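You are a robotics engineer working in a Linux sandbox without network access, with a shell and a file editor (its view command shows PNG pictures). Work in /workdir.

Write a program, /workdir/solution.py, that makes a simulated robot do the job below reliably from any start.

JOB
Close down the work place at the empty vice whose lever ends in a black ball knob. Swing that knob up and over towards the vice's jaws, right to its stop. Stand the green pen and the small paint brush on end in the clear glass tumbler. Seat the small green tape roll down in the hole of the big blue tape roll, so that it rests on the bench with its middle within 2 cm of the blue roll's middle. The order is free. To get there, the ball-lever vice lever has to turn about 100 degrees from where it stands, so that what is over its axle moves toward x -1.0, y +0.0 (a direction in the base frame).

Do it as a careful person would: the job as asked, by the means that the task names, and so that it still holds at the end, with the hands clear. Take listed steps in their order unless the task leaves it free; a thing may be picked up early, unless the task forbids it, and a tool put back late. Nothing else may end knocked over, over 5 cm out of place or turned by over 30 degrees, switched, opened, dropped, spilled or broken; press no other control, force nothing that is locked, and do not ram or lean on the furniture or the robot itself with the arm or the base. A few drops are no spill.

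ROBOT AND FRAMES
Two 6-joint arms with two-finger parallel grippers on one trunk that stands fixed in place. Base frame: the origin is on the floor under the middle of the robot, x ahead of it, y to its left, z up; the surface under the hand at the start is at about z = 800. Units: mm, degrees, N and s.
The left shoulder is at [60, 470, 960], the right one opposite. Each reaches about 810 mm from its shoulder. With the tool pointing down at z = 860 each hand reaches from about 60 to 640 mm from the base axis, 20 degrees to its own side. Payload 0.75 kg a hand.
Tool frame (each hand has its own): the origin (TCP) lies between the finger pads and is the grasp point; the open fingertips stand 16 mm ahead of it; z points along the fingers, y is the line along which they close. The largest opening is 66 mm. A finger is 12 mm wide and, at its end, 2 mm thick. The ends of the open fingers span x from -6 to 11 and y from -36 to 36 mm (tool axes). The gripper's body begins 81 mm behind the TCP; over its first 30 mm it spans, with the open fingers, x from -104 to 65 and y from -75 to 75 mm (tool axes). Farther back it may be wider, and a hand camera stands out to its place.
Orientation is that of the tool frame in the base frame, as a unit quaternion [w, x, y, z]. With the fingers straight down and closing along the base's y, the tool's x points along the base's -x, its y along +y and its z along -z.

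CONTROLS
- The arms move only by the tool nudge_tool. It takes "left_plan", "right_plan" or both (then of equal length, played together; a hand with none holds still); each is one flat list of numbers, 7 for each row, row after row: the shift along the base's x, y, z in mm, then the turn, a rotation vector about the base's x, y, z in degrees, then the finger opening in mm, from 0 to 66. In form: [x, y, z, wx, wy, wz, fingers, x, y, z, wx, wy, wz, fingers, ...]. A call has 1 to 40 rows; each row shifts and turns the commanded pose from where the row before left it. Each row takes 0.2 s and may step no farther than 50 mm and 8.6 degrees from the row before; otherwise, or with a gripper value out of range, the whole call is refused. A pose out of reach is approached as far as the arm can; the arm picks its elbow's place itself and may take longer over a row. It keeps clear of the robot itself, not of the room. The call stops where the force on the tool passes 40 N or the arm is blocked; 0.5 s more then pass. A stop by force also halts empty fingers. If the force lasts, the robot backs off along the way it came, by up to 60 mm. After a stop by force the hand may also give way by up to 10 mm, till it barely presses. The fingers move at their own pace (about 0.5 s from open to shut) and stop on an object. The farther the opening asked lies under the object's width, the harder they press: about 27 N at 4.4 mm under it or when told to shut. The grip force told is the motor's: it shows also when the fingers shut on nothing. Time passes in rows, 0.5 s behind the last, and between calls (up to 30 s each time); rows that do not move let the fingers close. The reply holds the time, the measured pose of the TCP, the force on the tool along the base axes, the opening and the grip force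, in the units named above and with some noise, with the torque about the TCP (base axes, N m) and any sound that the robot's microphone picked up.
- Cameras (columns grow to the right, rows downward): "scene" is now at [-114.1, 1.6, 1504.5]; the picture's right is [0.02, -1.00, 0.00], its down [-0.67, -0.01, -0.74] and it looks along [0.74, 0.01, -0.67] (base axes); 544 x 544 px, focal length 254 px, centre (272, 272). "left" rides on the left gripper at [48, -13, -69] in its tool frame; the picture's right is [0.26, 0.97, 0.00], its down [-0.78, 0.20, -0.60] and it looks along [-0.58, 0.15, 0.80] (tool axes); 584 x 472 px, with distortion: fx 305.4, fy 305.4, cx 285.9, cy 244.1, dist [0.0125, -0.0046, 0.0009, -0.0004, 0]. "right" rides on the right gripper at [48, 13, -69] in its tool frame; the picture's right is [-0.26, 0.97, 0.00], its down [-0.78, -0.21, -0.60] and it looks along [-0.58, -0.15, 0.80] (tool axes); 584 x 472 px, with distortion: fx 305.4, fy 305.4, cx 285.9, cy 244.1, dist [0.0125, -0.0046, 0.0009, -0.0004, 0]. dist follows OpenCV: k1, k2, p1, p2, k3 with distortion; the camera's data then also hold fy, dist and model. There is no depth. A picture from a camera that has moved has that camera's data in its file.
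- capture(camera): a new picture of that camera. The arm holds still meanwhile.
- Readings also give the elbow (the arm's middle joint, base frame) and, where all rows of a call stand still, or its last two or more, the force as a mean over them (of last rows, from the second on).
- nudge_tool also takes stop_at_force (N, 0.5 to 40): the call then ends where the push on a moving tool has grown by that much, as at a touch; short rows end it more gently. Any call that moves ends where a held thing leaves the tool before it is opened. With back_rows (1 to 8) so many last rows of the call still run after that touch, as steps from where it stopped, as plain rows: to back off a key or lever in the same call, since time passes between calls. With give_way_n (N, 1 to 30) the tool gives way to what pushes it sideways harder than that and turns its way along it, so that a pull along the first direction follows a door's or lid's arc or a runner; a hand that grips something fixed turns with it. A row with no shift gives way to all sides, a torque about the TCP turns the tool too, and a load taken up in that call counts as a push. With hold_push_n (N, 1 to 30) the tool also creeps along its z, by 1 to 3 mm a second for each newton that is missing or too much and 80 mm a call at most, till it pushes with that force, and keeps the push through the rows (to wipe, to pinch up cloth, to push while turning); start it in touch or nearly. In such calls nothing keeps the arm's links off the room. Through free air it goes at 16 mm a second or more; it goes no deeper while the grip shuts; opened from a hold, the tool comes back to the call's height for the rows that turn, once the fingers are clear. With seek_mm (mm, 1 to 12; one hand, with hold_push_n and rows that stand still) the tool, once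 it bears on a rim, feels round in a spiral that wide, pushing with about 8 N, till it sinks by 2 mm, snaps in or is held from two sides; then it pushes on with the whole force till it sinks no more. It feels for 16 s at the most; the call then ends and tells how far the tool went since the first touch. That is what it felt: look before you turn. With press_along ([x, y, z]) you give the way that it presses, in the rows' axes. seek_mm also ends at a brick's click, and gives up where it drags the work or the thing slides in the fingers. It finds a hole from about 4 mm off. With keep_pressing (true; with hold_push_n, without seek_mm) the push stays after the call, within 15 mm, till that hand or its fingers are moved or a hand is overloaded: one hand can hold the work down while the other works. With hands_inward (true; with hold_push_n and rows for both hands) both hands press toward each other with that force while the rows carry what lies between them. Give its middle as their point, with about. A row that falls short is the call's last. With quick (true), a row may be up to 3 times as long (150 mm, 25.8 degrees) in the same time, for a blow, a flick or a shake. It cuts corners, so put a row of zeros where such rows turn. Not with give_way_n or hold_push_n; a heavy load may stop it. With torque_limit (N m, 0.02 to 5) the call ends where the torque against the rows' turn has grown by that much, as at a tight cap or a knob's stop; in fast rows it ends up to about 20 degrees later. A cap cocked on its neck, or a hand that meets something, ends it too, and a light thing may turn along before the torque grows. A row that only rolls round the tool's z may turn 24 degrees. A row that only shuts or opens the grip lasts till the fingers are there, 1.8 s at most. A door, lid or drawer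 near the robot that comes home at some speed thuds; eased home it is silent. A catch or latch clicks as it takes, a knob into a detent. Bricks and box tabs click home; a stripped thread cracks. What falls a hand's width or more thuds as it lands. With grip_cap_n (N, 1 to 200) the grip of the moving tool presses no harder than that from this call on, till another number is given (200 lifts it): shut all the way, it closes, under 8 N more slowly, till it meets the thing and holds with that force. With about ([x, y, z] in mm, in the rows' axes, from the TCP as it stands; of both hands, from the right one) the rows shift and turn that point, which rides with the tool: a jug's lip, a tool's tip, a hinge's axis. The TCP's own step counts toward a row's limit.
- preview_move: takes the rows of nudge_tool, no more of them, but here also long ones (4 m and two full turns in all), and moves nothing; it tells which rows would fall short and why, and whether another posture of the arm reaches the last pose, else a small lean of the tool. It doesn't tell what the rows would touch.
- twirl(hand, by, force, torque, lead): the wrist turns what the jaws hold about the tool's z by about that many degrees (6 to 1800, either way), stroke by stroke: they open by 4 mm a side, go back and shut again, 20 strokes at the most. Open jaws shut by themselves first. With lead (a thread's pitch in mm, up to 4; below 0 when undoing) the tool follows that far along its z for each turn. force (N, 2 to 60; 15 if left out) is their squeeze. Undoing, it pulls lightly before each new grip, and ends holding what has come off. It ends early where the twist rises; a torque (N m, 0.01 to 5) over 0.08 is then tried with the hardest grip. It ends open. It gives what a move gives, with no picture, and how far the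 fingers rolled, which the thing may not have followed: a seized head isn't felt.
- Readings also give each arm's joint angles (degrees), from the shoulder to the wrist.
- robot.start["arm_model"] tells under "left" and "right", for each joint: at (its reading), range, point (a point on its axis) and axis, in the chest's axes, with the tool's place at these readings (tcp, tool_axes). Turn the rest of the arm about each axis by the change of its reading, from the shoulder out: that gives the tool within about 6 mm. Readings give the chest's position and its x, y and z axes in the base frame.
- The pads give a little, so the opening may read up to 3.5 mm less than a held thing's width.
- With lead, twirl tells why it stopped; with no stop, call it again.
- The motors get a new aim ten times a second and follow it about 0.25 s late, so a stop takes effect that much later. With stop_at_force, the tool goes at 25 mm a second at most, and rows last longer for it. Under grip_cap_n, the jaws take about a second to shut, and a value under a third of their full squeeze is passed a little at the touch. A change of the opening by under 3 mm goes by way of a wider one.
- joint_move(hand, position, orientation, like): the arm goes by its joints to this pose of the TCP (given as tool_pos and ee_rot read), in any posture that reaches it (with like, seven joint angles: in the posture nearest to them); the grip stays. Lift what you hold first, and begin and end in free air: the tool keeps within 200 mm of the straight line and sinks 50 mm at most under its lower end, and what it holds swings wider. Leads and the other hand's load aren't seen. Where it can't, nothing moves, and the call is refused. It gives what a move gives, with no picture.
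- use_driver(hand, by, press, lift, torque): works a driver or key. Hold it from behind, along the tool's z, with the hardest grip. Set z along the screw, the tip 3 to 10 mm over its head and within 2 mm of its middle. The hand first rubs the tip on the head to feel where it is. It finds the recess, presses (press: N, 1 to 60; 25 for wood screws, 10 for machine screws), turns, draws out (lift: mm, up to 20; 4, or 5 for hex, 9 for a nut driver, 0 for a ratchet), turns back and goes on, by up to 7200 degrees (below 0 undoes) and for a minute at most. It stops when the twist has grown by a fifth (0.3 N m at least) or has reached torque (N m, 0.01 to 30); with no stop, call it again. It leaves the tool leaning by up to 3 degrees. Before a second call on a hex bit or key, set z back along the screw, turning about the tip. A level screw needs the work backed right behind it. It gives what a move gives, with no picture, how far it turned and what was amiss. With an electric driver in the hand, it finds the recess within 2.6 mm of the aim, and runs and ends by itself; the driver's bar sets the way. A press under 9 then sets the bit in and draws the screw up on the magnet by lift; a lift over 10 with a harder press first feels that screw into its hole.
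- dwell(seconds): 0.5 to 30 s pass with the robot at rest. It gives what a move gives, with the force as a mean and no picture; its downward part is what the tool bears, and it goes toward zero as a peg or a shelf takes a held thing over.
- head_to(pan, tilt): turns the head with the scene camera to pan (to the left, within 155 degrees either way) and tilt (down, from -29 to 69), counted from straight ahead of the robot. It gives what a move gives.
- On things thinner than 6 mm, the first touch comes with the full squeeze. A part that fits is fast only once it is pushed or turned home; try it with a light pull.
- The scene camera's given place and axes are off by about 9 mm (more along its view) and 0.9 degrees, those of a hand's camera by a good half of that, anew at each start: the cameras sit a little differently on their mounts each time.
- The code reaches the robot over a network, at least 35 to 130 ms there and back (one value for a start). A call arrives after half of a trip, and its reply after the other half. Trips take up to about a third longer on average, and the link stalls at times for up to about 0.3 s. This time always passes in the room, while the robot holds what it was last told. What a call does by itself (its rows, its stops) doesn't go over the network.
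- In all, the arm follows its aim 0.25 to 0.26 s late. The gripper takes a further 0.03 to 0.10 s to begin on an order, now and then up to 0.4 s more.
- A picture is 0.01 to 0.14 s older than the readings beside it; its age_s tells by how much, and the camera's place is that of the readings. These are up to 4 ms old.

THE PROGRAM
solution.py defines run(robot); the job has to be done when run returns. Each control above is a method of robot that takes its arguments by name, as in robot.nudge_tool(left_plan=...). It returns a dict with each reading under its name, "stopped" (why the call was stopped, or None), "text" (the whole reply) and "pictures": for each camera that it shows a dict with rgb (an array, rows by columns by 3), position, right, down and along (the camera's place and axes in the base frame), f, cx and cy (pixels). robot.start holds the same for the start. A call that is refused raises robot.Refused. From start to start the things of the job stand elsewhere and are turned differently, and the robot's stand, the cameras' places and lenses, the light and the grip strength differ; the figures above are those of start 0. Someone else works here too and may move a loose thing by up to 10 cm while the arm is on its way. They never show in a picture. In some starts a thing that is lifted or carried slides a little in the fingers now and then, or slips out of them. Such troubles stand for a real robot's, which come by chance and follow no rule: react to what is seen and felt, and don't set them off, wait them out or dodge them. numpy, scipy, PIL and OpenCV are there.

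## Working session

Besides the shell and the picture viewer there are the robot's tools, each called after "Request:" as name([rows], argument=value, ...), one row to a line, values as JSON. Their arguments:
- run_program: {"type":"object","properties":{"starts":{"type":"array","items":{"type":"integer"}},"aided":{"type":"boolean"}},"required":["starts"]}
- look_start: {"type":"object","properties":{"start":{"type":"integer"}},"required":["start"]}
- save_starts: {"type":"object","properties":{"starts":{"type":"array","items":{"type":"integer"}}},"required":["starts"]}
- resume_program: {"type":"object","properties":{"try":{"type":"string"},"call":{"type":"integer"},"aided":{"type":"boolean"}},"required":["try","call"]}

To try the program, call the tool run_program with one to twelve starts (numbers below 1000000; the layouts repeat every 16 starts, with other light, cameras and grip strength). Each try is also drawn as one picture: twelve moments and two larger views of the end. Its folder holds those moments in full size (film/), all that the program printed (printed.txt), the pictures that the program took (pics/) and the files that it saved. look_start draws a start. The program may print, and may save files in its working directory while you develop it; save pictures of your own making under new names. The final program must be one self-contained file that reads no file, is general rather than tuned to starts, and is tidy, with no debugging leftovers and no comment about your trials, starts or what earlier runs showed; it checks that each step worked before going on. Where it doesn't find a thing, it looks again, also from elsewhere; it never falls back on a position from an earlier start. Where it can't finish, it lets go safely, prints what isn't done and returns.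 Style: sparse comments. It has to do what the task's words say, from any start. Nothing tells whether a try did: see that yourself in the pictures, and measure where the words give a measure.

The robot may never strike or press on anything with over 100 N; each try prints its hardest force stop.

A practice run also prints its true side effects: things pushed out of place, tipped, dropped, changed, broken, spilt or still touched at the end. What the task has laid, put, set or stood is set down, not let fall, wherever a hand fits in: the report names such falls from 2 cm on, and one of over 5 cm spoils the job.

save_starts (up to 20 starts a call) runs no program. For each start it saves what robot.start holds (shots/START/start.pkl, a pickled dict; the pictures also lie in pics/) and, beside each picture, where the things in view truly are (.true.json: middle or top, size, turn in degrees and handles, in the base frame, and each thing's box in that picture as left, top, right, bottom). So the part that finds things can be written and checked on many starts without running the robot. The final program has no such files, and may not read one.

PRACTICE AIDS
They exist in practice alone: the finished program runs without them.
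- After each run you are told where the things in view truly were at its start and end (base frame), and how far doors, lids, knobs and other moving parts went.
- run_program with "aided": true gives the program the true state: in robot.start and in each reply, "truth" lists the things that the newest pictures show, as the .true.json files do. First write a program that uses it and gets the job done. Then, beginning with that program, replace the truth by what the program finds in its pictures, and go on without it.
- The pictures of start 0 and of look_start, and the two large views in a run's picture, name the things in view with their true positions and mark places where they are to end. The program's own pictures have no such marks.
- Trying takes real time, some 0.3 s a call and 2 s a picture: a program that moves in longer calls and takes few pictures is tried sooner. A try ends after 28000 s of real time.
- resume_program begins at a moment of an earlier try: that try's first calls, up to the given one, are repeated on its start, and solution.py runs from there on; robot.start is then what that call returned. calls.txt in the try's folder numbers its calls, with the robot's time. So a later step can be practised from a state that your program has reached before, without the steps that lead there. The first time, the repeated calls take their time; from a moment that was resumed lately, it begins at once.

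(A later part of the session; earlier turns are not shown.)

Request:
run_program(starts=[74,75,76,77,78,79,80,81,82,83,84,85])

```text
start 74: the program ran to its end; ended at 415 s after 228 calls; force stops 0; side effects: none; picture: runs/029_start74/film.png
truly, at the start (base frame, mm): ball-lever vice lever middle [620.0, -87.0, 924.0], turned to 100.0 degrees (shut 0.0, open 100.0); green pen middle [416.0, -280.0, 804.0], turned 133.0 degrees; tumbler middle [306.0, -276.0, 846.0], turned -8.0 degrees; paint brush middle [305.0, -470.0, 806.0], turned 170.0 degrees; insulating tape middle [242.0, 296.0, 809.0], turned -101.0 degrees; bare core middle [512.0, 536.0, 908.0], turned -167.0 degrees; bare core middle [524.0, 439.0, 908.0], turned -104.0 degrees; wound stator middle [514.0, 300.0, 935.0], turned 179.0 degrees; wound stator middle [471.0, 300.0, 898.0], turned -88.0 degrees; ball-lever vice jaw middle [432.0, -87.0, 879.0], slid to -12.0 (shut -14.0, open 2.0); bare core middle [512.0, 537.0, 877.0], turned -110.0 degrees; bare core middle [522.0, 437.0, 877.0], turned -170.0 degrees; wound stator middle [558.0, 300.0, 972.0], turned -92.0 degrees; wound stator middle [427.0, 299.0, 861.0], turned -91.0 degrees; slot tamper middle [388.0, 519.0, 802.0], turned -90.0 degrees; bare core middle [602.0, 520.0, 939.0], turned -115.0 degrees
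truly, at the end (base frame, mm): ball-lever vice lever middle [526.0, -87.0, 925.0], turned to -6.0 degrees (shut 0.0, open 100.0); green pen middle [315.0, -283.0, 866.0], turned 131.0 degrees; tumbler middle [306.0, -276.0, 846.0], turned -8.0 degrees; paint brush middle [335.0, -276.0, 886.0], turned 180.0 degrees; insulating tape middle [398.0, 51.0, 809.0], turned -57.0 degrees; bare core middle [512.0, 536.0, 908.0], turned -167.0 degrees; bare core middle [524.0, 439.0, 908.0], turned -104.0 degrees; slot tamper middle [388.0, 519.0, 802.0], turned -90.0 degrees; wound stator middle [471.0, 300.0, 898.0], turned -88.0 degrees; bare core middle [512.0, 537.0, 877.0], turned -110.0 degrees; wound stator middle [514.0, 300.0, 935.0], turned 179.0 degrees; wound stator middle [427.0, 299.0, 861.0], turned -91.0 degrees; bare core middle [522.0, 437.0, 877.0], turned -170.0 degrees; wound stator middle [558.0, 300.0, 972.0], turned -92.0 degrees; wound stator middle [383.0, 299.0, 824.0], turned -90.0 degrees; insulation slip middle [411.0, 386.0, 800.0], turned -155.0 degrees
truly, parts that move: ball-lever vice lever turns from 0 (shut) to 100 (open) degrees: 100 at the start, -6 to 100 on the way, -6 at the end; ball-lever vice jaw slides from -14 (shut) to 2 (open) mm: -12 at the start, -12 to 0.7 on the way, 0.7 at the end; spray trigger turns from 0 (shut) to 20 (open) degrees: -0 at the start, -0 to -0 on the way, -0 at the end; red-grip vice lever turns from 0 (shut) to 100 (open) degrees: -0.8 at the start, -0.8 to -0.8 on the way, -0.8 at the end; red-grip vice jaw slides from -14 (shut) to 2 (open) mm: 0.1 at the start, 0.1 to 0.1 on the way, 0.1 at the end
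The work place is closed down.

start 75: the program ran to its end; ended at 421 s after 224 calls; force stops 0; side effects: none; picture: runs/029_start75/film.png
truly, at the start (base frame, mm): ball-lever vice lever middle [620.0, -87.0, 924.0], turned to 100.0 degrees (shut 0.0, open 100.0); green pen middle [270.0, -371.0, 804.0], turned -4.0 degrees; tumbler middle [336.0, -168.0, 846.0], turned 65.0 degrees; paint brush middle [334.0, -474.0, 806.0], turned 167.0 degrees; insulating tape middle [283.0, 206.0, 809.0], turned -172.0 degrees; ball-lever vice jaw middle [432.0, -87.0, 879.0], slid to -12.0 (shut -14.0, open 2.0); bare core middle [512.0, 536.0, 908.0], turned -167.0 degrees; bare core middle [524.0, 439.0, 908.0], turned -104.0 degrees; wound stator middle [514.0, 300.0, 935.0], turned 179.0 degrees; wound stator middle [471.0, 300.0, 898.0], turned -88.0 degrees; bare core middle [512.0, 537.0, 877.0], turned -110.0 degrees; bare core middle [522.0, 437.0, 877.0], turned -170.0 degrees; wound stator middle [558.0, 300.0, 972.0], turned -92.0 degrees; wound stator middle [427.0, 299.0, 861.0], turned -91.0 degrees; slot tamper middle [388.0, 519.0, 802.0], turned -90.0 degrees; bare core middle [602.0, 520.0, 939.0], turned -115.0 degrees
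truly, at the end (base frame, mm): ball-lever vice lever middle [526.0, -87.0, 925.0], turned to -6.0 degrees (shut 0.0, open 100.0); green pen middle [308.0, -168.0, 874.0], turned -67.0 degrees; tumbler middle [336.0, -168.0, 846.0], turned 65.0 degrees; paint brush middle [324.0, -153.0, 876.0], turned -50.0 degrees; insulating tape middle [347.0, 50.0, 809.0], turned -143.0 degrees; bare core middle [512.0, 536.0, 908.0], turned -167.0 degrees; bare core middle [524.0, 439.0, 908.0], turned -104.0 degrees; slot tamper middle [388.0, 519.0, 802.0], turned -90.0 degrees; bare core middle [512.0, 537.0, 877.0], turned -110.0 degrees; wound stator middle [471.0, 300.0, 898.0], turned -88.0 degrees; wound stator middle [514.0, 300.0, 935.0], turned 179.0 degrees; wound stator middle [427.0, 299.0, 861.0], turned -91.0 degrees; bare core middle [522.0, 437.0, 877.0], turned -170.0 degrees; wound stator middle [558.0, 300.0, 972.0], turned -92.0 degrees; insulation slip middle [411.0, 386.0, 800.0], turned -155.0 degrees; wound stator middle [383.0, 299.0, 824.0], turned -90.0 degrees
truly, parts that move: ball-lever vice lever turns from 0 (shut) to 100 (open) degrees: 100 at the start, -6 to 100 on the way, -6 at the end; ball-lever vice jaw slides from -14 (shut) to 2 (open) mm: -12 at the start, -12 to 0.7 on the way, 0.7 at the end; spray trigger turns from 0 (shut) to 20 (open) degrees: -0 at the start, -0 to -0 on the way, -0 at the end; red-grip vice lever turns from 0 (shut) to 100 (open) degrees: -0.8 at the start, -0.8 to -0.8 on the way, -0.8 at the end; red-grip vice jaw slides from -14 (shut) to 2 (open) mm: 0.1 at the start, 0.1 to 0.1 on the way, 0.1 at the end
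The work place is closed down.

start 76: the program ran to its end; ended at 421 s after 236 calls; force stops 1, the hardest at 40 N; side effects: none; picture: runs/029_start76/film.png
truly, at the start (base frame, mm): ball-lever vice lever middle [620.0, -87.0, 924.0], turned to 100.0 degrees (shut 0.0, open 100.0); green pen middle [391.0, -452.0, 804.0], turned 61.0 degrees; tumbler middle [366.0, -154.0, 846.0], turned 136.0 degrees; paint brush middle [280.0, -450.0, 806.0], turned -108.0 degrees; insulating tape middle [283.0, 254.0, 809.0], turned -99.0 degrees; ball-lever vice jaw middle [432.0, -87.0, 879.0], slid to -12.0 (shut -14.0, open 2.0); bare core middle [512.0, 536.0, 908.0], turned -167.0 degrees; bare core middle [524.0, 439.0, 908.0], turned -104.0 degrees; wound stator middle [514.0, 300.0, 935.0], turned 179.0 degrees; wound stator middle [471.0, 300.0, 898.0], turned -88.0 degrees; bare core middle [512.0, 537.0, 877.0], turned -110.0 degrees; bare core middle [522.0, 437.0, 877.0], turned -170.0 degrees; wound stator middle [558.0, 300.0, 972.0], turned -92.0 degrees; wound stator middle [427.0, 299.0, 861.0], turned -91.0 degrees; slot tamper middle [388.0, 519.0, 802.0], turned -90.0 degrees; bare core middle [602.0, 520.0, 939.0], turned -115.0 degrees
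truly, at the end (base frame, mm): ball-lever vice lever middle [526.0, -87.0, 925.0], turned to -6.0 degrees (shut 0.0, open 100.0); green pen middle [365.0, -139.0, 869.0], turned 121.0 degrees; tumbler middle [366.0, -154.0, 846.0], turned 136.0 degrees; paint brush middle [341.0, -139.0, 886.0], turned -34.0 degrees; insulating tape middle [436.0, 61.0, 809.0], turned -157.0 degrees; bare core middle [512.0, 536.0, 908.0], turned -167.0 degrees; bare core middle [524.0, 439.0, 908.0], turned -104.0 degrees; wound stator middle [471.0, 300.0, 898.0], turned -88.0 degrees; slot tamper middle [388.0, 519.0, 802.0], turned -90.0 degrees; bare core middle [512.0, 537.0, 877.0], turned -110.0 degrees; wound stator middle [514.0, 300.0, 935.0], turned 179.0 degrees; wound stator middle [427.0, 299.0, 861.0], turned -91.0 degrees; bare core middle [522.0, 437.0, 877.0], turned -170.0 degrees; wound stator middle [383.0, 299.0, 824.0], turned -90.0 degrees; wound stator middle [558.0, 300.0, 972.0], turned -92.0 degrees; insulation slip middle [411.0, 386.0, 800.0], turned -155.0 degrees
truly, parts that move: ball-lever vice lever turns from 0 (shut) to 100 (open) degrees: 100 at the start, -6 to 100 on the way, -6 at the end; ball-lever vice jaw slides from -14 (shut) to 2 (open) mm: -12 at the start, -12 to 0.7 on the way, 0.7 at the end; spray trigger turns from 0 (shut) to 20 (open) degrees: -0 at the start, -0 to -0 on the way, -0 at the end; red-grip vice lever turns from 0 (shut) to 100 (open) degrees: -0.8 at the start, -0.8 to -0.8 on the way, -0.8 at the end; red-grip vice jaw slides from -14 (shut) to 2 (open) mm: 0.1 at the start, 0.1 to 0.1 on the way, 0.1 at the end
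the right arm stopped: stopped in row 18 (right hand): the force on the tool passed its limit at 40 N (the readings are from after the stop); the commanded pose is now the measured one
The work place is closed down.

start 77: the program ran to its end; ended at 450 s after 253 calls; force stops 0; side effects: none; picture: runs/029_start77/film.png
truly, at the start (base frame, mm): ball-lever vice lever middle [620.0, 113.0, 924.0], turned to 100.0 degrees (shut 0.0, open 100.0); green pen middle [289.0, -111.0, 804.0], turned -81.0 degrees; tumbler middle [414.0, 29.0, 846.0], turned -130.0 degrees; paint brush middle [422.0, -227.0, 806.0], turned -33.0 degrees; insulating tape middle [234.0, 350.0, 809.0], turned 96.0 degrees; slotted stator middle [391.0, -610.0, 908.0], turned -117.0 degrees; ball-lever vice jaw middle [433.0, 113.0, 879.0], slid to -12.0 (shut -14.0, open 2.0); masking tape middle [294.0, 257.0, 812.0], turned -180.0 degrees; slotted stator middle [395.0, -610.0, 836.0], turned -170.0 degrees; insulation slip middle [394.0, 165.0, 800.0], turned 170.0 degrees; wound stator middle [478.0, 408.0, 898.0], turned -179.0 degrees; wound stator middle [522.0, 409.0, 935.0], turned 91.0 degrees; wound stator middle [434.0, 409.0, 861.0], turned 179.0 degrees; wound stator middle [566.0, 408.0, 972.0], turned -90.0 degrees; wound stator middle [390.0, 408.0, 824.0], turned -89.0 degrees; wound stator middle [522.0, 409.0, 861.0], turned 178.0 degrees
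truly, at the end (base frame, mm): ball-lever vice lever middle [526.0, 113.0, 925.0], turned to -6.0 degrees (shut 0.0, open 100.0); green pen middle [426.0, 54.0, 874.0], turned -51.0 degrees; tumbler middle [414.0, 29.0, 846.0], turned -130.0 degrees; paint brush middle [406.0, 46.0, 876.0], turned -65.0 degrees; insulating tape middle [295.0, 255.0, 809.0], turned 91.0 degrees; slotted stator middle [391.0, -610.0, 908.0], turned -117.0 degrees; wound stator middle [471.0, 500.0, 898.0], turned -88.0 degrees; wound stator middle [514.0, 500.0, 935.0], turned 179.0 degrees; wound stator middle [427.0, 499.0, 861.0], turned -91.0 degrees; wound stator middle [478.0, 408.0, 898.0], turned -179.0 degrees; wound stator middle [434.0, 409.0, 861.0], turned 179.0 degrees; wound stator middle [522.0, 409.0, 935.0], turned 91.0 degrees; wound stator middle [558.0, 500.0, 972.0], turned -92.0 degrees; wound stator middle [383.0, 500.0, 824.0], turned -90.0 degrees; wound stator middle [390.0, 408.0, 824.0], turned -89.0 degrees; wound stator middle [566.0, 408.0, 972.0], turned -90.0 degrees
truly, parts that move: ball-lever vice lever turns from 0 (shut) to 100 (open) degrees: 100 at the start, -6 to 100 on the way, -6 at the end; ball-lever vice jaw slides from -14 (shut) to 2 (open) mm: -12 at the start, -12 to 0.7 on the way, 0.7 at the end; red-grip vice lever turns from 0 (shut) to 100 (open) degrees: -0.8 at the start, -0.8 to -0.8 on the way, -0.8 at the end; spray trigger turns from 0 (shut) to 20 (open) degrees: -0 at the start, -0 to -0 on the way, -0 at the end
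the brush has moved
The work place is closed down.

start 78: the program ran to its end; ended at 433 s after 248 calls; force stops 0; side effects: none; picture: runs/029_start78/film.png
truly, at the start (base frame, mm): ball-lever vice lever middle [620.0, 113.0, 924.0], turned to 100.0 degrees (shut 0.0, open 100.0); green pen middle [429.0, -112.0, 804.0], turned 177.0 degrees; tumbler middle [308.0, 25.0, 846.0], turned -81.0 degrees; paint brush middle [354.0, -211.0, 806.0], turned 16.0 degrees; insulating tape middle [280.0, 393.0, 809.0], turned -144.0 degrees; ball-lever vice jaw middle [433.0, 113.0, 879.0], slid to -12.0 (shut -14.0, open 2.0); masking tape middle [316.0, 206.0, 812.0], turned 180.0 degrees; insulation slip middle [394.0, 165.0, 800.0], turned 170.0 degrees; wound stator middle [522.0, 408.0, 935.0], turned 91.0 degrees; wound stator middle [478.0, 408.0, 898.0], turned -179.0 degrees; wound stator middle [566.0, 408.0, 972.0], turned -90.0 degrees; wound stator middle [434.0, 409.0, 861.0], turned 179.0 degrees; wound stator middle [390.0, 408.0, 824.0], turned -89.0 degrees; insulation slip middle [509.0, -36.0, 800.0], turned 160.0 degrees; wound stator middle [566.0, 407.0, 898.0], turned 89.0 degrees; wound stator middle [522.0, 408.0, 861.0], turned 178.0 degrees
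truly, at the end (base frame, mm): ball-lever vice lever middle [526.0, 113.0, 925.0], turned to -6.0 degrees (shut 0.0, open 100.0); green pen middle [310.0, 52.0, 875.0], turned 145.0 degrees; tumbler middle [308.0, 25.0, 846.0], turned -81.0 degrees; paint brush middle [294.0, 38.0, 876.0], turned -45.0 degrees; insulating tape middle [318.0, 204.0, 809.0], turned -148.0 degrees; slotted stator middle [391.0, -610.0, 908.0], turned -117.0 degrees; wound stator middle [471.0, 500.0, 898.0], turned -88.0 degrees; wound stator middle [514.0, 500.0, 935.0], turned 179.0 degrees; wound stator middle [427.0, 499.0, 861.0], turned -91.0 degrees; wound stator middle [478.0, 408.0, 898.0], turned -179.0 degrees; wound stator middle [434.0, 409.0, 861.0], turned 179.0 degrees; wound stator middle [522.0, 408.0, 935.0], turned 91.0 degrees; wound stator middle [558.0, 500.0, 972.0], turned -92.0 degrees; wound stator middle [383.0, 499.0, 824.0], turned -90.0 degrees; wound stator middle [390.0, 408.0, 824.0], turned -89.0 degrees; wound stator middle [566.0, 408.0, 972.0], turned -90.0 degrees
truly, parts that move: ball-lever vice lever turns from 0 (shut) to 100 (open) degrees: 100 at the start, -6 to 100 on the way, -6 at the end; ball-lever vice jaw slides from -14 (shut) to 2 (open) mm: -12 at the start, -12 to 0.7 on the way, 0.7 at the end; spray trigger turns from 0 (shut) to 20 (open) degrees: -0 at the start, -0 to -0 on the way, -0 at the end
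the green roll has moved
The work place is closed down.

start 79: the program ran to its end; ended at 424 s after 228 calls; force stops 0; side effects: none; picture: runs/029_start79/film.png
truly, at the start (base frame, mm): ball-lever vice lever middle [620.0, 113.0, 924.0], turned to 100.0 degrees (shut 0.0, open 100.0); green pen middle [293.0, -130.0, 804.0], turned 3.0 degrees; tumbler middle [391.0, 25.0, 846.0], turned 130.0 degrees; paint brush middle [278.0, -304.0, 806.0], turned 173.0 degrees; insulating tape middle [292.0, 368.0, 809.0], turned -31.0 degrees; slotted stator middle [391.0, -610.0, 908.0], turned -117.0 degrees; ball-lever vice jaw middle [433.0, 113.0, 879.0], slid to -12.0 (shut -14.0, open 2.0); masking tape middle [406.0, 248.0, 812.0], turned -180.0 degrees; slotted stator middle [395.0, -610.0, 836.0], turned -170.0 degrees; insulation slip middle [394.0, 165.0, 800.0], turned 170.0 degrees; wound stator middle [478.0, 408.0, 898.0], turned -179.0 degrees; wound stator middle [522.0, 409.0, 935.0], turned 91.0 degrees; wound stator middle [434.0, 409.0, 861.0], turned 179.0 degrees; wound stator middle [566.0, 408.0, 972.0], turned -90.0 degrees; wound stator middle [390.0, 408.0, 824.0], turned -89.0 degrees; wound stator middle [522.0, 409.0, 861.0], turned 178.0 degrees
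truly, at the end (base frame, mm): ball-lever vice lever middle [526.0, 113.0, 925.0], turned to -6.0 degrees (shut 0.0, open 100.0); tumbler middle [391.0, 25.0, 846.0], turned 130.0 degrees; paint brush middle [410.0, 29.0, 876.0], turned -169.0 degrees; insulating tape middle [404.0, 246.0, 809.0], turned -18.0 degrees; slotted stator middle [391.0, -610.0, 908.0], turned -117.0 degrees; wound stator middle [471.0, 500.0, 898.0], turned -88.0 degrees; wound stator middle [514.0, 500.0, 935.0], turned 179.0 degrees; wound stator middle [427.0, 499.0, 861.0], turned -91.0 degrees; wound stator middle [478.0, 408.0, 898.0], turned -179.0 degrees; wound stator middle [434.0, 409.0, 861.0], turned 179.0 degrees; wound stator middle [522.0, 409.0, 935.0], turned 91.0 degrees; wound stator middle [558.0, 500.0, 972.0], turned -92.0 degrees; wound stator middle [383.0, 500.0, 824.0], turned -90.0 degrees; wound stator middle [390.0, 408.0, 824.0], turned -89.0 degrees; wound stator middle [566.0, 408.0, 972.0], turned -90.0 degrees; slotted stator middle [395.0, -610.0, 836.0], turned -170.0 degrees
truly, parts that move: ball-lever vice lever turns from 0 (shut) to 100 (open) degrees: 100 at the start, -6 to 100 on the way, -6 at the end; ball-lever vice jaw slides from -14 (shut) to 2 (open) mm: -12 at the start, -12 to 0.7 on the way, 0.7 at the end; spray trigger turns from 0 (shut) to 20 (open) degrees: -0 at the start, -0 to -0 on the way, -0 at the end
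The work place is closed down.

start 80: the program ran to its end; ended at 474 s after 263 calls; force stops 0; side effects: none; picture: runs/029_start80/film.png
truly, at the start (base frame, mm): ball-lever vice lever middle [620.0, 113.0, 924.0], turned to 100.0 degrees (shut 0.0, open 100.0); green pen middle [420.0, -163.0, 804.0], turned 174.0 degrees; tumbler middle [423.0, -9.0, 846.0], turned 10.0 degrees; paint brush middle [245.0, -313.0, 806.0], turned -104.0 degrees; insulating tape middle [290.0, 371.0, 809.0], turned -49.0 degrees; ball-lever vice jaw middle [433.0, 113.0, 879.0], slid to -12.0 (shut -14.0, open 2.0); insulation slip middle [394.0, 165.0, 800.0], turned 170.0 degrees; masking tape middle [422.0, 290.0, 812.0], turned 180.0 degrees; wound stator middle [478.0, 408.0, 898.0], turned -179.0 degrees; wound stator middle [522.0, 408.0, 935.0], turned 91.0 degrees; wound stator middle [434.0, 409.0, 861.0], turned 179.0 degrees; wound stator middle [566.0, 408.0, 972.0], turned -90.0 degrees; wound stator middle [390.0, 408.0, 824.0], turned -89.0 degrees; insulation slip middle [509.0, -36.0, 800.0], turned 160.0 degrees; wound stator middle [522.0, 408.0, 861.0], turned 178.0 degrees; wound stator middle [566.0, 407.0, 898.0], turned 89.0 degrees
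truly, at the end (base frame, mm): ball-lever vice lever middle [526.0, 113.0, 925.0], turned to -6.0 degrees (shut 0.0, open 100.0); green pen middle [440.0, -27.0, 872.0], turned 72.0 degrees; tumbler middle [423.0, -9.0, 846.0], turned 10.0 degrees; paint brush middle [420.0, 10.0, 876.0], turned -84.0 degrees; insulating tape middle [426.0, 291.0, 809.0], turned -78.0 degrees; slotted stator middle [391.0, -610.0, 908.0], turned -117.0 degrees; wound stator middle [471.0, 500.0, 898.0], turned -88.0 degrees; wound stator middle [514.0, 500.0, 935.0], turned 179.0 degrees; wound stator middle [427.0, 499.0, 861.0], turned -91.0 degrees; wound stator middle [478.0, 408.0, 898.0], turned -179.0 degrees; wound stator middle [434.0, 409.0, 861.0], turned 179.0 degrees; wound stator middle [522.0, 408.0, 935.0], turned 91.0 degrees; wound stator middle [558.0, 500.0, 972.0], turned -92.0 degrees; wound stator middle [383.0, 499.0, 824.0], turned -90.0 degrees; wound stator middle [390.0, 408.0, 824.0], turned -89.0 degrees; wound stator middle [566.0, 408.0, 972.0], turned -90.0 degrees
truly, parts that move: ball-lever vice lever turns from 0 (shut) to 100 (open) degrees: 100 at the start, -6 to 100 on the way, -6 at the end; ball-lever vice jaw slides from -14 (shut) to 2 (open) mm: -12 at the start, -12 to 0.7 on the way, 0.7 at the end; red-grip vice lever turns from 0 (shut) to 100 (open) degrees: -0.8 at the start, -0.8 to -0.8 on the way, -0.8 at the end; spray trigger turns from 0 (shut) to 20 (open) degrees: -0 at the start, -0 to -0 on the way, -0 at the end
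the right arm stopped: stopped in row 1 (right hand): the held thing left the tool; the commanded pose is now the measured one
The work place is closed down.

start 81: the program ran to its end; ended at 408 s after 227 calls; force stops 0; side effects: none; picture: runs/029_start81/film.png
truly, at the start (base frame, mm): ball-lever vice lever middle [620.0, 113.0, 924.0], turned to 100.0 degrees (shut 0.0, open 100.0); green pen middle [414.0, -138.0, 804.0], turned -136.0 degrees; tumbler middle [295.0, -107.0, 846.0], turned 64.0 degrees; paint brush middle [357.0, -306.0, 806.0], turned 27.0 degrees; insulating tape middle [300.0, 316.0, 809.0], turned 7.0 degrees; ball-lever vice jaw middle [433.0, 113.0, 879.0], slid to -12.0 (shut -14.0, open 2.0); masking tape middle [283.0, 203.0, 812.0], turned -180.0 degrees; insulation slip middle [394.0, 165.0, 800.0], turned 170.0 degrees; wound stator middle [522.0, 409.0, 935.0], turned 91.0 degrees; wound stator middle [478.0, 408.0, 898.0], turned -179.0 degrees; wound stator middle [566.0, 408.0, 972.0], turned -90.0 degrees; wound stator middle [434.0, 409.0, 861.0], turned 179.0 degrees; wound stator middle [390.0, 408.0, 824.0], turned -89.0 degrees; wound stator middle [522.0, 409.0, 861.0], turned 178.0 degrees; wound stator middle [566.0, 407.0, 898.0], turned 90.0 degrees; insulation slip middle [509.0, -36.0, 800.0], turned 160.0 degrees
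truly, at the end (base frame, mm): ball-lever vice lever middle [526.0, 113.0, 925.0], turned to -6.0 degrees (shut 0.0, open 100.0); tumbler middle [295.0, -107.0, 846.0], turned 64.0 degrees; paint brush middle [278.0, -99.0, 876.0], turned -28.0 degrees; insulating tape middle [285.0, 202.0, 809.0], turned -41.0 degrees; slotted stator middle [391.0, -610.0, 908.0], turned -117.0 degrees; wound stator middle [471.0, 500.0, 898.0], turned -88.0 degrees; wound stator middle [514.0, 500.0, 935.0], turned 179.0 degrees; wound stator middle [427.0, 499.0, 861.0], turned -91.0 degrees; wound stator middle [478.0, 408.0, 898.0], turned -179.0 degrees; wound stator middle [434.0, 409.0, 861.0], turned 179.0 degrees; wound stator middle [522.0, 409.0, 935.0], turned 91.0 degrees; wound stator middle [558.0, 500.0, 972.0], turned -92.0 degrees; wound stator middle [383.0, 500.0, 824.0], turned -90.0 degrees; wound stator middle [390.0, 408.0, 824.0], turned -89.0 degrees; wound stator middle [566.0, 408.0, 972.0], turned -90.0 degrees; slotted stator middle [395.0, -610.0, 836.0], turned -170.0 degrees
truly, parts that move: ball-lever vice lever turns from 0 (shut) to 100 (open) degrees: 100 at the start, -6 to 100 on the way, -6 at the end; ball-lever vice jaw slides from -14 (shut) to 2 (open) mm: -12 at the start, -12 to 0.7 on the way, 0.7 at the end; red-grip vice lever turns from 0 (shut) to 100 (open) degrees: -0.8 at the start, -0.8 to -0.8 on the way, -0.8 at the end; spray trigger turns from 0 (shut) to 20 (open) degrees: -0 at the start, -0 to -0 on the way, -0 at the end
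The work place is closed down.

start 82: the program ran to its end; ended at 470 s after 257 calls; force stops 0; side effects: none; picture: runs/029_start82/film.png
truly, at the start (base frame, mm): ball-lever vice lever middle [620.0, -87.0, 924.0], turned to 100.0 degrees (shut 0.0, open 100.0); green pen middle [403.0, -250.0, 804.0], turned 102.0 degrees; tumbler middle [241.0, -240.0, 846.0], turned 91.0 degrees; paint brush middle [414.0, -374.0, 806.0], turned 171.0 degrees; insulating tape middle [261.0, 201.0, 809.0], turned 40.0 degrees; ball-lever vice jaw middle [433.0, -87.0, 879.0], slid to -12.0 (shut -14.0, open 2.0); bare core middle [511.0, 536.0, 908.0], turned -167.0 degrees; bare core middle [524.0, 439.0, 908.0], turned -104.0 degrees; wound stator middle [514.0, 300.0, 935.0], turned 179.0 degrees; wound stator middle [471.0, 300.0, 898.0], turned -88.0 degrees; bare core middle [511.0, 537.0, 877.0], turned -110.0 degrees; bare core middle [522.0, 438.0, 877.0], turned -170.0 degrees; wound stator middle [558.0, 300.0, 972.0], turned -92.0 degrees; wound stator middle [427.0, 299.0, 861.0], turned -91.0 degrees; slot tamper middle [387.0, 519.0, 802.0], turned -90.0 degrees; bare core middle [601.0, 520.0, 939.0], turned -115.0 degrees
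truly, at the end (base frame, mm): ball-lever vice lever middle [526.0, -87.0, 925.0], turned to -6.0 degrees (shut 0.0, open 100.0); green pen middle [258.0, -259.0, 872.0], turned -166.0 degrees; tumbler middle [241.0, -240.0, 846.0], turned 91.0 degrees; paint brush middle [260.0, -236.0, 876.0], turned -169.0 degrees; insulating tape middle [269.0, -7.0, 809.0], turned -8.0 degrees; bare core middle [511.0, 536.0, 908.0], turned -167.0 degrees; bare core middle [524.0, 439.0, 908.0], turned -104.0 degrees; slot tamper middle [387.0, 519.0, 802.0], turned -90.0 degrees; wound stator middle [471.0, 300.0, 898.0], turned -88.0 degrees; bare core middle [511.0, 537.0, 877.0], turned -110.0 degrees; wound stator middle [514.0, 300.0, 935.0], turned 179.0 degrees; wound stator middle [427.0, 299.0, 861.0], turned -91.0 degrees; bare core middle [522.0, 438.0, 877.0], turned -170.0 degrees; wound stator middle [383.0, 300.0, 824.0], turned -90.0 degrees; wound stator middle [558.0, 300.0, 972.0], turned -92.0 degrees; insulation slip middle [411.0, 387.0, 800.0], turned -155.0 degrees
truly, parts that move: ball-lever vice lever turns from 0 (shut) to 100 (open) degrees: 100 at the start, -6 to 100 on the way, -6 at the end; ball-lever vice jaw slides from -14 (shut) to 2 (open) mm: -12 at the start, -12 to 0.7 on the way, 0.7 at the end; red-grip vice lever turns from 0 (shut) to 100 (open) degrees: -0.8 at the start, -0.8 to -0.8 on the way, -0.8 at the end; spray trigger turns from 0 (shut) to 20 (open) degrees: -0 at the start, -0 to -0 on the way, -0 at the end
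the tumbler has moved
The work place is closed down.

start 83: the program ran to its end; ended at 399 s after 227 calls; force stops 0; side effects: none; picture: runs/029_start83/film.png
truly, at the start (base frame, mm): ball-lever vice lever middle [620.0, 113.0, 924.0], turned to 100.0 degrees (shut 0.0, open 100.0); green pen middle [419.0, -120.0, 804.0], turned 29.0 degrees; tumbler middle [294.0, -99.0, 846.0], turned 12.0 degrees; paint brush middle [271.0, -269.0, 806.0], turned 73.0 degrees; insulating tape middle [254.0, 438.0, 809.0], turned -168.0 degrees; ball-lever vice jaw middle [433.0, 113.0, 879.0], slid to -12.0 (shut -14.0, open 2.0); masking tape middle [261.0, 236.0, 812.0], turned 180.0 degrees; insulation slip middle [394.0, 165.0, 800.0], turned 170.0 degrees; wound stator middle [522.0, 408.0, 935.0], turned 91.0 degrees; wound stator middle [478.0, 408.0, 898.0], turned -179.0 degrees; wound stator middle [566.0, 408.0, 972.0], turned -90.0 degrees; wound stator middle [434.0, 409.0, 861.0], turned 179.0 degrees; wound stator middle [390.0, 408.0, 824.0], turned -89.0 degrees; insulation slip middle [509.0, -36.0, 800.0], turned 160.0 degrees; wound stator middle [566.0, 407.0, 898.0], turned 89.0 degrees; wound stator middle [522.0, 408.0, 861.0], turned 178.0 degrees
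truly, at the end (base frame, mm): ball-lever vice lever middle [526.0, 113.0, 925.0], turned to -6.0 degrees (shut 0.0, open 100.0); green pen middle [303.0, -125.0, 876.0], turned -12.0 degrees; tumbler middle [294.0, -99.0, 846.0], turned 12.0 degrees; paint brush middle [312.0, -107.0, 876.0], turned 153.0 degrees; insulating tape middle [258.0, 236.0, 809.0], turned -166.0 degrees; slotted stator middle [391.0, -610.0, 908.0], turned -117.0 degrees; wound stator middle [471.0, 500.0, 898.0], turned -88.0 degrees; wound stator middle [514.0, 500.0, 935.0], turned 179.0 degrees; wound stator middle [427.0, 499.0, 861.0], turned -91.0 degrees; wound stator middle [478.0, 408.0, 898.0], turned -179.0 degrees; wound stator middle [434.0, 409.0, 861.0], turned 179.0 degrees; wound stator middle [522.0, 408.0, 935.0], turned 91.0 degrees; wound stator middle [558.0, 500.0, 972.0], turned -92.0 degrees; wound stator middle [383.0, 499.0, 824.0], turned -90.0 degrees; wound stator middle [390.0, 408.0, 824.0], turned -89.0 degrees; wound stator middle [566.0, 408.0, 972.0], turned -90.0 degrees
truly, parts that move: ball-lever vice lever turns from 0 (shut) to 100 (open) degrees: 100 at the start, -6 to 100 on the way, -6 at the end; ball-lever vice jaw slides from -14 (shut) to 2 (open) mm: -12 at the start, -12 to 0.7 on the way, 0.7 at the end; red-grip vice lever turns from 0 (shut) to 100 (open) degrees: -0.8 at the start, -0.8 to -0.8 on the way, -0.8 at the end; spray trigger turns from 0 (shut) to 20 (open) degrees: -0 at the start, -0 to -0 on the way, -0 at the end
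The work place is closed down.

start 84: the program ran to its end; ended at 412 s after 225 calls; force stops 0; side effects: none; picture: runs/029_start84/film.png
truly, at the start (base frame, mm): ball-lever vice lever middle [620.0, 113.0, 924.0], turned to 100.0 degrees (shut 0.0, open 100.0); green pen middle [443.0, -133.0, 804.0], turned 45.0 degrees; tumbler middle [312.0, -7.0, 846.0], turned 59.0 degrees; paint brush middle [263.0, -316.0, 806.0], turned -91.0 degrees; insulating tape middle [261.0, 397.0, 809.0], turned 166.0 degrees; ball-lever vice jaw middle [433.0, 113.0, 879.0], slid to -12.0 (shut -14.0, open 2.0); wound stator middle [522.0, 408.0, 935.0], turned 91.0 degrees; masking tape middle [425.0, 253.0, 812.0], turned 180.0 degrees; wound stator middle [478.0, 408.0, 898.0], turned -179.0 degrees; insulation slip middle [394.0, 165.0, 800.0], turned 170.0 degrees; wound stator middle [566.0, 408.0, 972.0], turned -90.0 degrees; wound stator middle [434.0, 409.0, 861.0], turned 179.0 degrees; wound stator middle [390.0, 408.0, 824.0], turned -89.0 degrees; insulation slip middle [509.0, -36.0, 800.0], turned 160.0 degrees; wound stator middle [566.0, 407.0, 898.0], turned 89.0 degrees; wound stator middle [522.0, 408.0, 861.0], turned 178.0 degrees
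truly, at the end (base frame, mm): ball-lever vice lever middle [526.0, 113.0, 925.0], turned to -6.0 degrees (shut 0.0, open 100.0); tumbler middle [312.0, -7.0, 846.0], turned 59.0 degrees; paint brush middle [301.0, 9.0, 876.0], turned -59.0 degrees; insulating tape middle [424.0, 250.0, 809.0], turned 180.0 degrees; slotted stator middle [391.0, -610.0, 908.0], turned -117.0 degrees; wound stator middle [471.0, 500.0, 898.0], turned -88.0 degrees; wound stator middle [514.0, 500.0, 935.0], turned 179.0 degrees; wound stator middle [427.0, 499.0, 861.0], turned -91.0 degrees; wound stator middle [478.0, 408.0, 898.0], turned -179.0 degrees; wound stator middle [434.0, 409.0, 861.0], turned 179.0 degrees; wound stator middle [522.0, 408.0, 935.0], turned 91.0 degrees; wound stator middle [558.0, 500.0, 972.0], turned -92.0 degrees; wound stator middle [383.0, 499.0, 824.0], turned -90.0 degrees; wound stator middle [390.0, 408.0, 824.0], turned -89.0 degrees; wound stator middle [566.0, 408.0, 972.0], turned -90.0 degrees; slotted stator middle [394.0, -610.0, 836.0], turned -170.0 degrees
truly, parts that move: ball-lever vice lever turns from 0 (shut) to 100 (open) degrees: 100 at the start, -6 to 100 on the way, -6 at the end; ball-lever vice jaw slides from -14 (shut) to 2 (open) mm: -12 at the start, -12 to 0.7 on the way, 0.7 at the end; red-grip vice lever turns from 0 (shut) to 100 (open) degrees: -0.8 at the start, -0.8 to -0.8 on the way, -0.8 at the end; spray trigger turns from 0 (shut) to 20 (open) degrees: -0 at the start, -0 to -0 on the way, -0 at the end
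The work place is closed down.

start 85: the program ran to its end; ended at 555 s after 323 calls; force stops 1, the hardest at 40 N; side effects: none; picture: runs/029_start85/film.png
truly, at the start (base frame, mm): ball-lever vice lever middle [620.0, -87.0, 924.0], turned to 100.0 degrees (shut 0.0, open 100.0); green pen middle [400.0, -229.0, 804.0], turned -71.0 degrees; tumbler middle [278.0, -183.0, 846.0], turned 166.0 degrees; paint brush middle [331.0, -391.0, 806.0], turned 71.0 degrees; insulating tape middle [240.0, 210.0, 809.0], turned -143.0 degrees; ball-lever vice jaw middle [432.0, -87.0, 879.0], slid to -12.0 (shut -14.0, open 2.0); bare core middle [512.0, 536.0, 908.0], turned -167.0 degrees; bare core middle [524.0, 439.0, 908.0], turned -104.0 degrees; wound stator middle [514.0, 300.0, 935.0], turned 179.0 degrees; wound stator middle [471.0, 300.0, 898.0], turned -88.0 degrees; bare core middle [512.0, 537.0, 877.0], turned -110.0 degrees; bare core middle [522.0, 437.0, 877.0], turned -170.0 degrees; wound stator middle [558.0, 300.0, 972.0], turned -92.0 degrees; wound stator middle [427.0, 299.0, 861.0], turned -91.0 degrees; slot tamper middle [388.0, 519.0, 802.0], turned -90.0 degrees; bare core middle [602.0, 520.0, 939.0], turned -115.0 degrees
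truly, at the end (base frame, mm): ball-lever vice lever middle [526.0, -87.0, 925.0], turned to -6.0 degrees (shut 0.0, open 100.0); green pen middle [369.0, -249.0, 877.0], turned 19.0 degrees; tumbler middle [349.0, -230.0, 846.0], turned 162.0 degrees; paint brush middle [369.0, -228.0, 876.0], turned -175.0 degrees; insulating tape middle [413.0, 31.0, 809.0], turned -84.0 degrees; bare core middle [512.0, 536.0, 908.0], turned -167.0 degrees; bare core middle [524.0, 439.0, 908.0], turned -104.0 degrees; slot tamper middle [388.0, 519.0, 802.0], turned -90.0 degrees; bare core middle [512.0, 537.0, 877.0], turned -110.0 degrees; wound stator middle [471.0, 300.0, 898.0], turned -88.0 degrees; wound stator middle [514.0, 300.0, 935.0], turned 179.0 degrees; bare core middle [522.0, 437.0, 877.0], turned -170.0 degrees; wound stator middle [427.0, 299.0, 861.0], turned -91.0 degrees; wound stator middle [558.0, 300.0, 972.0], turned -92.0 degrees; insulation slip middle [411.0, 386.0, 800.0], turned -155.0 degrees; wound stator middle [383.0, 299.0, 824.0], turned -90.0 degrees
truly, parts that move: ball-lever vice lever turns from 0 (shut) to 100 (open) degrees: 100 at the start, -6 to 100 on the way, -6 at the end; ball-lever vice jaw slides from -14 (shut) to 2 (open) mm: -12 at the start, -12 to 0.7 on the way, 0.7 at the end; spray trigger turns from 0 (shut) to 20 (open) degrees: -0 at the start, -0 to -0 on the way, -0 at the end; red-grip vice lever turns from 0 (shut) to 100 (open) degrees: -0.8 at the start, -0.8 to -0.8 on the way, -0.8 at the end
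the tumbler has moved
the right arm stopped: stopped in row 6 (right hand): the held thing left the tool; the commanded pose is now the measured one
the pen had to be laid elsewhere for a better hold
the right arm stopped: stopped in row 18 (right hand): the force on the tool passed its limit at 40 N (the readings are from after the stop); the commanded pose is now the measured one
The work place is closed down.
```

```bash
cd /workdir && cat dev/endpics.py && for s in 76 85; do echo == $s; grep -n -i -B6 -A4 "force\|stopped" runs/029_start$s/calls.txt | cut -c1-220 | head -60; done; ls runs/029_start76 runs/029_start76/pics | head -40
```

```text
import sys,glob,os,numpy as np
from PIL import Image, ImageDraw
ims=[]
for a in sys.argv[1:]:
    d=glob.glob(f'runs/{a}')[0]
    fs=[f for f in sorted(glob.glob(d+'/pics/*.png'),key=lambda f:int(os.path.basename(f).split('_')[0]))]
    for f in (fs[-2],fs[-8]):
        im=Image.open(f).convert('RGB').resize((438,354)); ImageDraw.Draw(im).text((4,4),a+' '+os.path.basename(f),fill=(255,255,0)); ims.append(np.array(im))
while len(ims)%4: ims.append(np.zeros_like(ims[0]))
Image.fromarray(np.vstack([np.hstack(ims[i:i+4]) for i in range(0,len(ims),4)])).save('dev/a.png')
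== 76
== 85
runs/029_start76:
calls.txt
film
film.png
pics
printed.txt
solution.py

runs/029_start76/pics:
000_left.json
000_left.png
000_right.json
000_right.png
000_scene.json
000_scene.png
004_scene.json
004_scene.png
006_left.json
006_left.png
008_left.json
008_left.png
011_left.json
011_left.png
013_left.json
013_left.png
015_left.json
015_left.png
018_left.json
018_left.png
020_left.json
020_left.png
023_left.json
023_left.png
025_left.json
025_left.png
028_left.json
028_left.png
030_left.json
030_left.png
032_left.json
```

```bash
cd /workdir && head -8 runs/029_start76/calls.txt | cut -c1-250; wc -l runs/029_start76/calls.txt; sed -n 150,240p runs/029_start76/calls.txt | cut -c1-160; python3 dev/endpics.py 029_start74 029_start75 029_start76 029_start79 029_start81 029_start82 029_start84 029_start85
```

```text
1 1.0 s joint_move
2 2.8 s joint_move
3 4.0 s head_to
4 4.2 s capture
5 6.0 s nudge_tool
6 6.1 s capture
7 8.3 s nudge_tool
8 8.4 s capture
236 runs/029_start76/calls.txt
150 260.4 s capture
151 264.0 s nudge_tool
152 264.1 s capture
153 266.8 s nudge_tool
154 266.9 s capture
155 268.4 s nudge_tool
156 269.8 s nudge_tool
157 271.8 s nudge_tool
158 273.6 s nudge_tool
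159 275.4 s nudge_tool
160 276.9 s nudge_tool
161 278.3 s nudge_tool
162 279.7 s nudge_tool
163 281.5 s nudge_tool
164 283.3 s nudge_tool
165 285.3 s nudge_tool
166 288.3 s nudge_tool
167 288.4 s capture
168 290.5 s nudge_tool
169 290.6 s capture
170 293.2 s nudge_tool
171 293.3 s capture
172 299.1 s nudge_tool
173 299.3 s capture
174 301.5 s nudge_tool
175 301.6 s capture
176 304.3 s nudge_tool
177 304.4 s capture
178 309.4 s nudge_tool
179 310.9 s nudge_tool
180 310.9 s capture
181 313.0 s nudge_tool
182 314.4 s nudge_tool
183 315.8 s nudge_tool
184 317.7 s nudge_tool
185 322.0 s nudge_tool
186 322.9 s joint_move
187 324.9 s nudge_tool
188 327.1 s nudge_tool
189 329.0 s nudge_tool
190 329.1 s capture
191 331.1 s nudge_tool
192 331.2 s capture
193 333.8 s nudge_tool
194 333.9 s capture
195 342.9 s nudge_tool
196 343.0 s capture
197 345.1 s nudge_tool
198 346.6 s nudge_tool
199 348.4 s nudge_tool
200 353.8 s nudge_tool
201 355.6 s nudge_tool
202 357.2 s nudge_tool
203 359.0 s nudge_tool
204 360.6 s nudge_tool
205 362.5 s nudge_tool
206 364.3 s nudge_tool
207 366.5 s nudge_tool
208 368.3 s nudge_tool
209 368.4 s capture
210 370.5 s nudge_tool
211 370.6 s capture
212 373.2 s nudge_tool
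213 373.3 s capture
214 378.5 s nudge_tool
215 383.8 s nudge_tool
216 383.9 s capture
217 386.6 s nudge_tool
218 386.6 s capture
219 390.0 s nudge_tool
220 390.1 s capture
221 395.9 s nudge_tool
222 399.8 s nudge_tool
223 399.9 s capture
224 402.7 s nudge_tool
225 402.8 s capture
226 405.1 s nudge_tool
227 405.2 s capture
228 408.2 s nudge_tool
229 408.3 s capture
230 410.9 s nudge_tool
231 411.0 s capture
232 413.3 s nudge_tool
233 413.4 s capture
234 418.2 s nudge_tool
235 419.9 s nudge_tool
236 421.4 s nudge_tool
```

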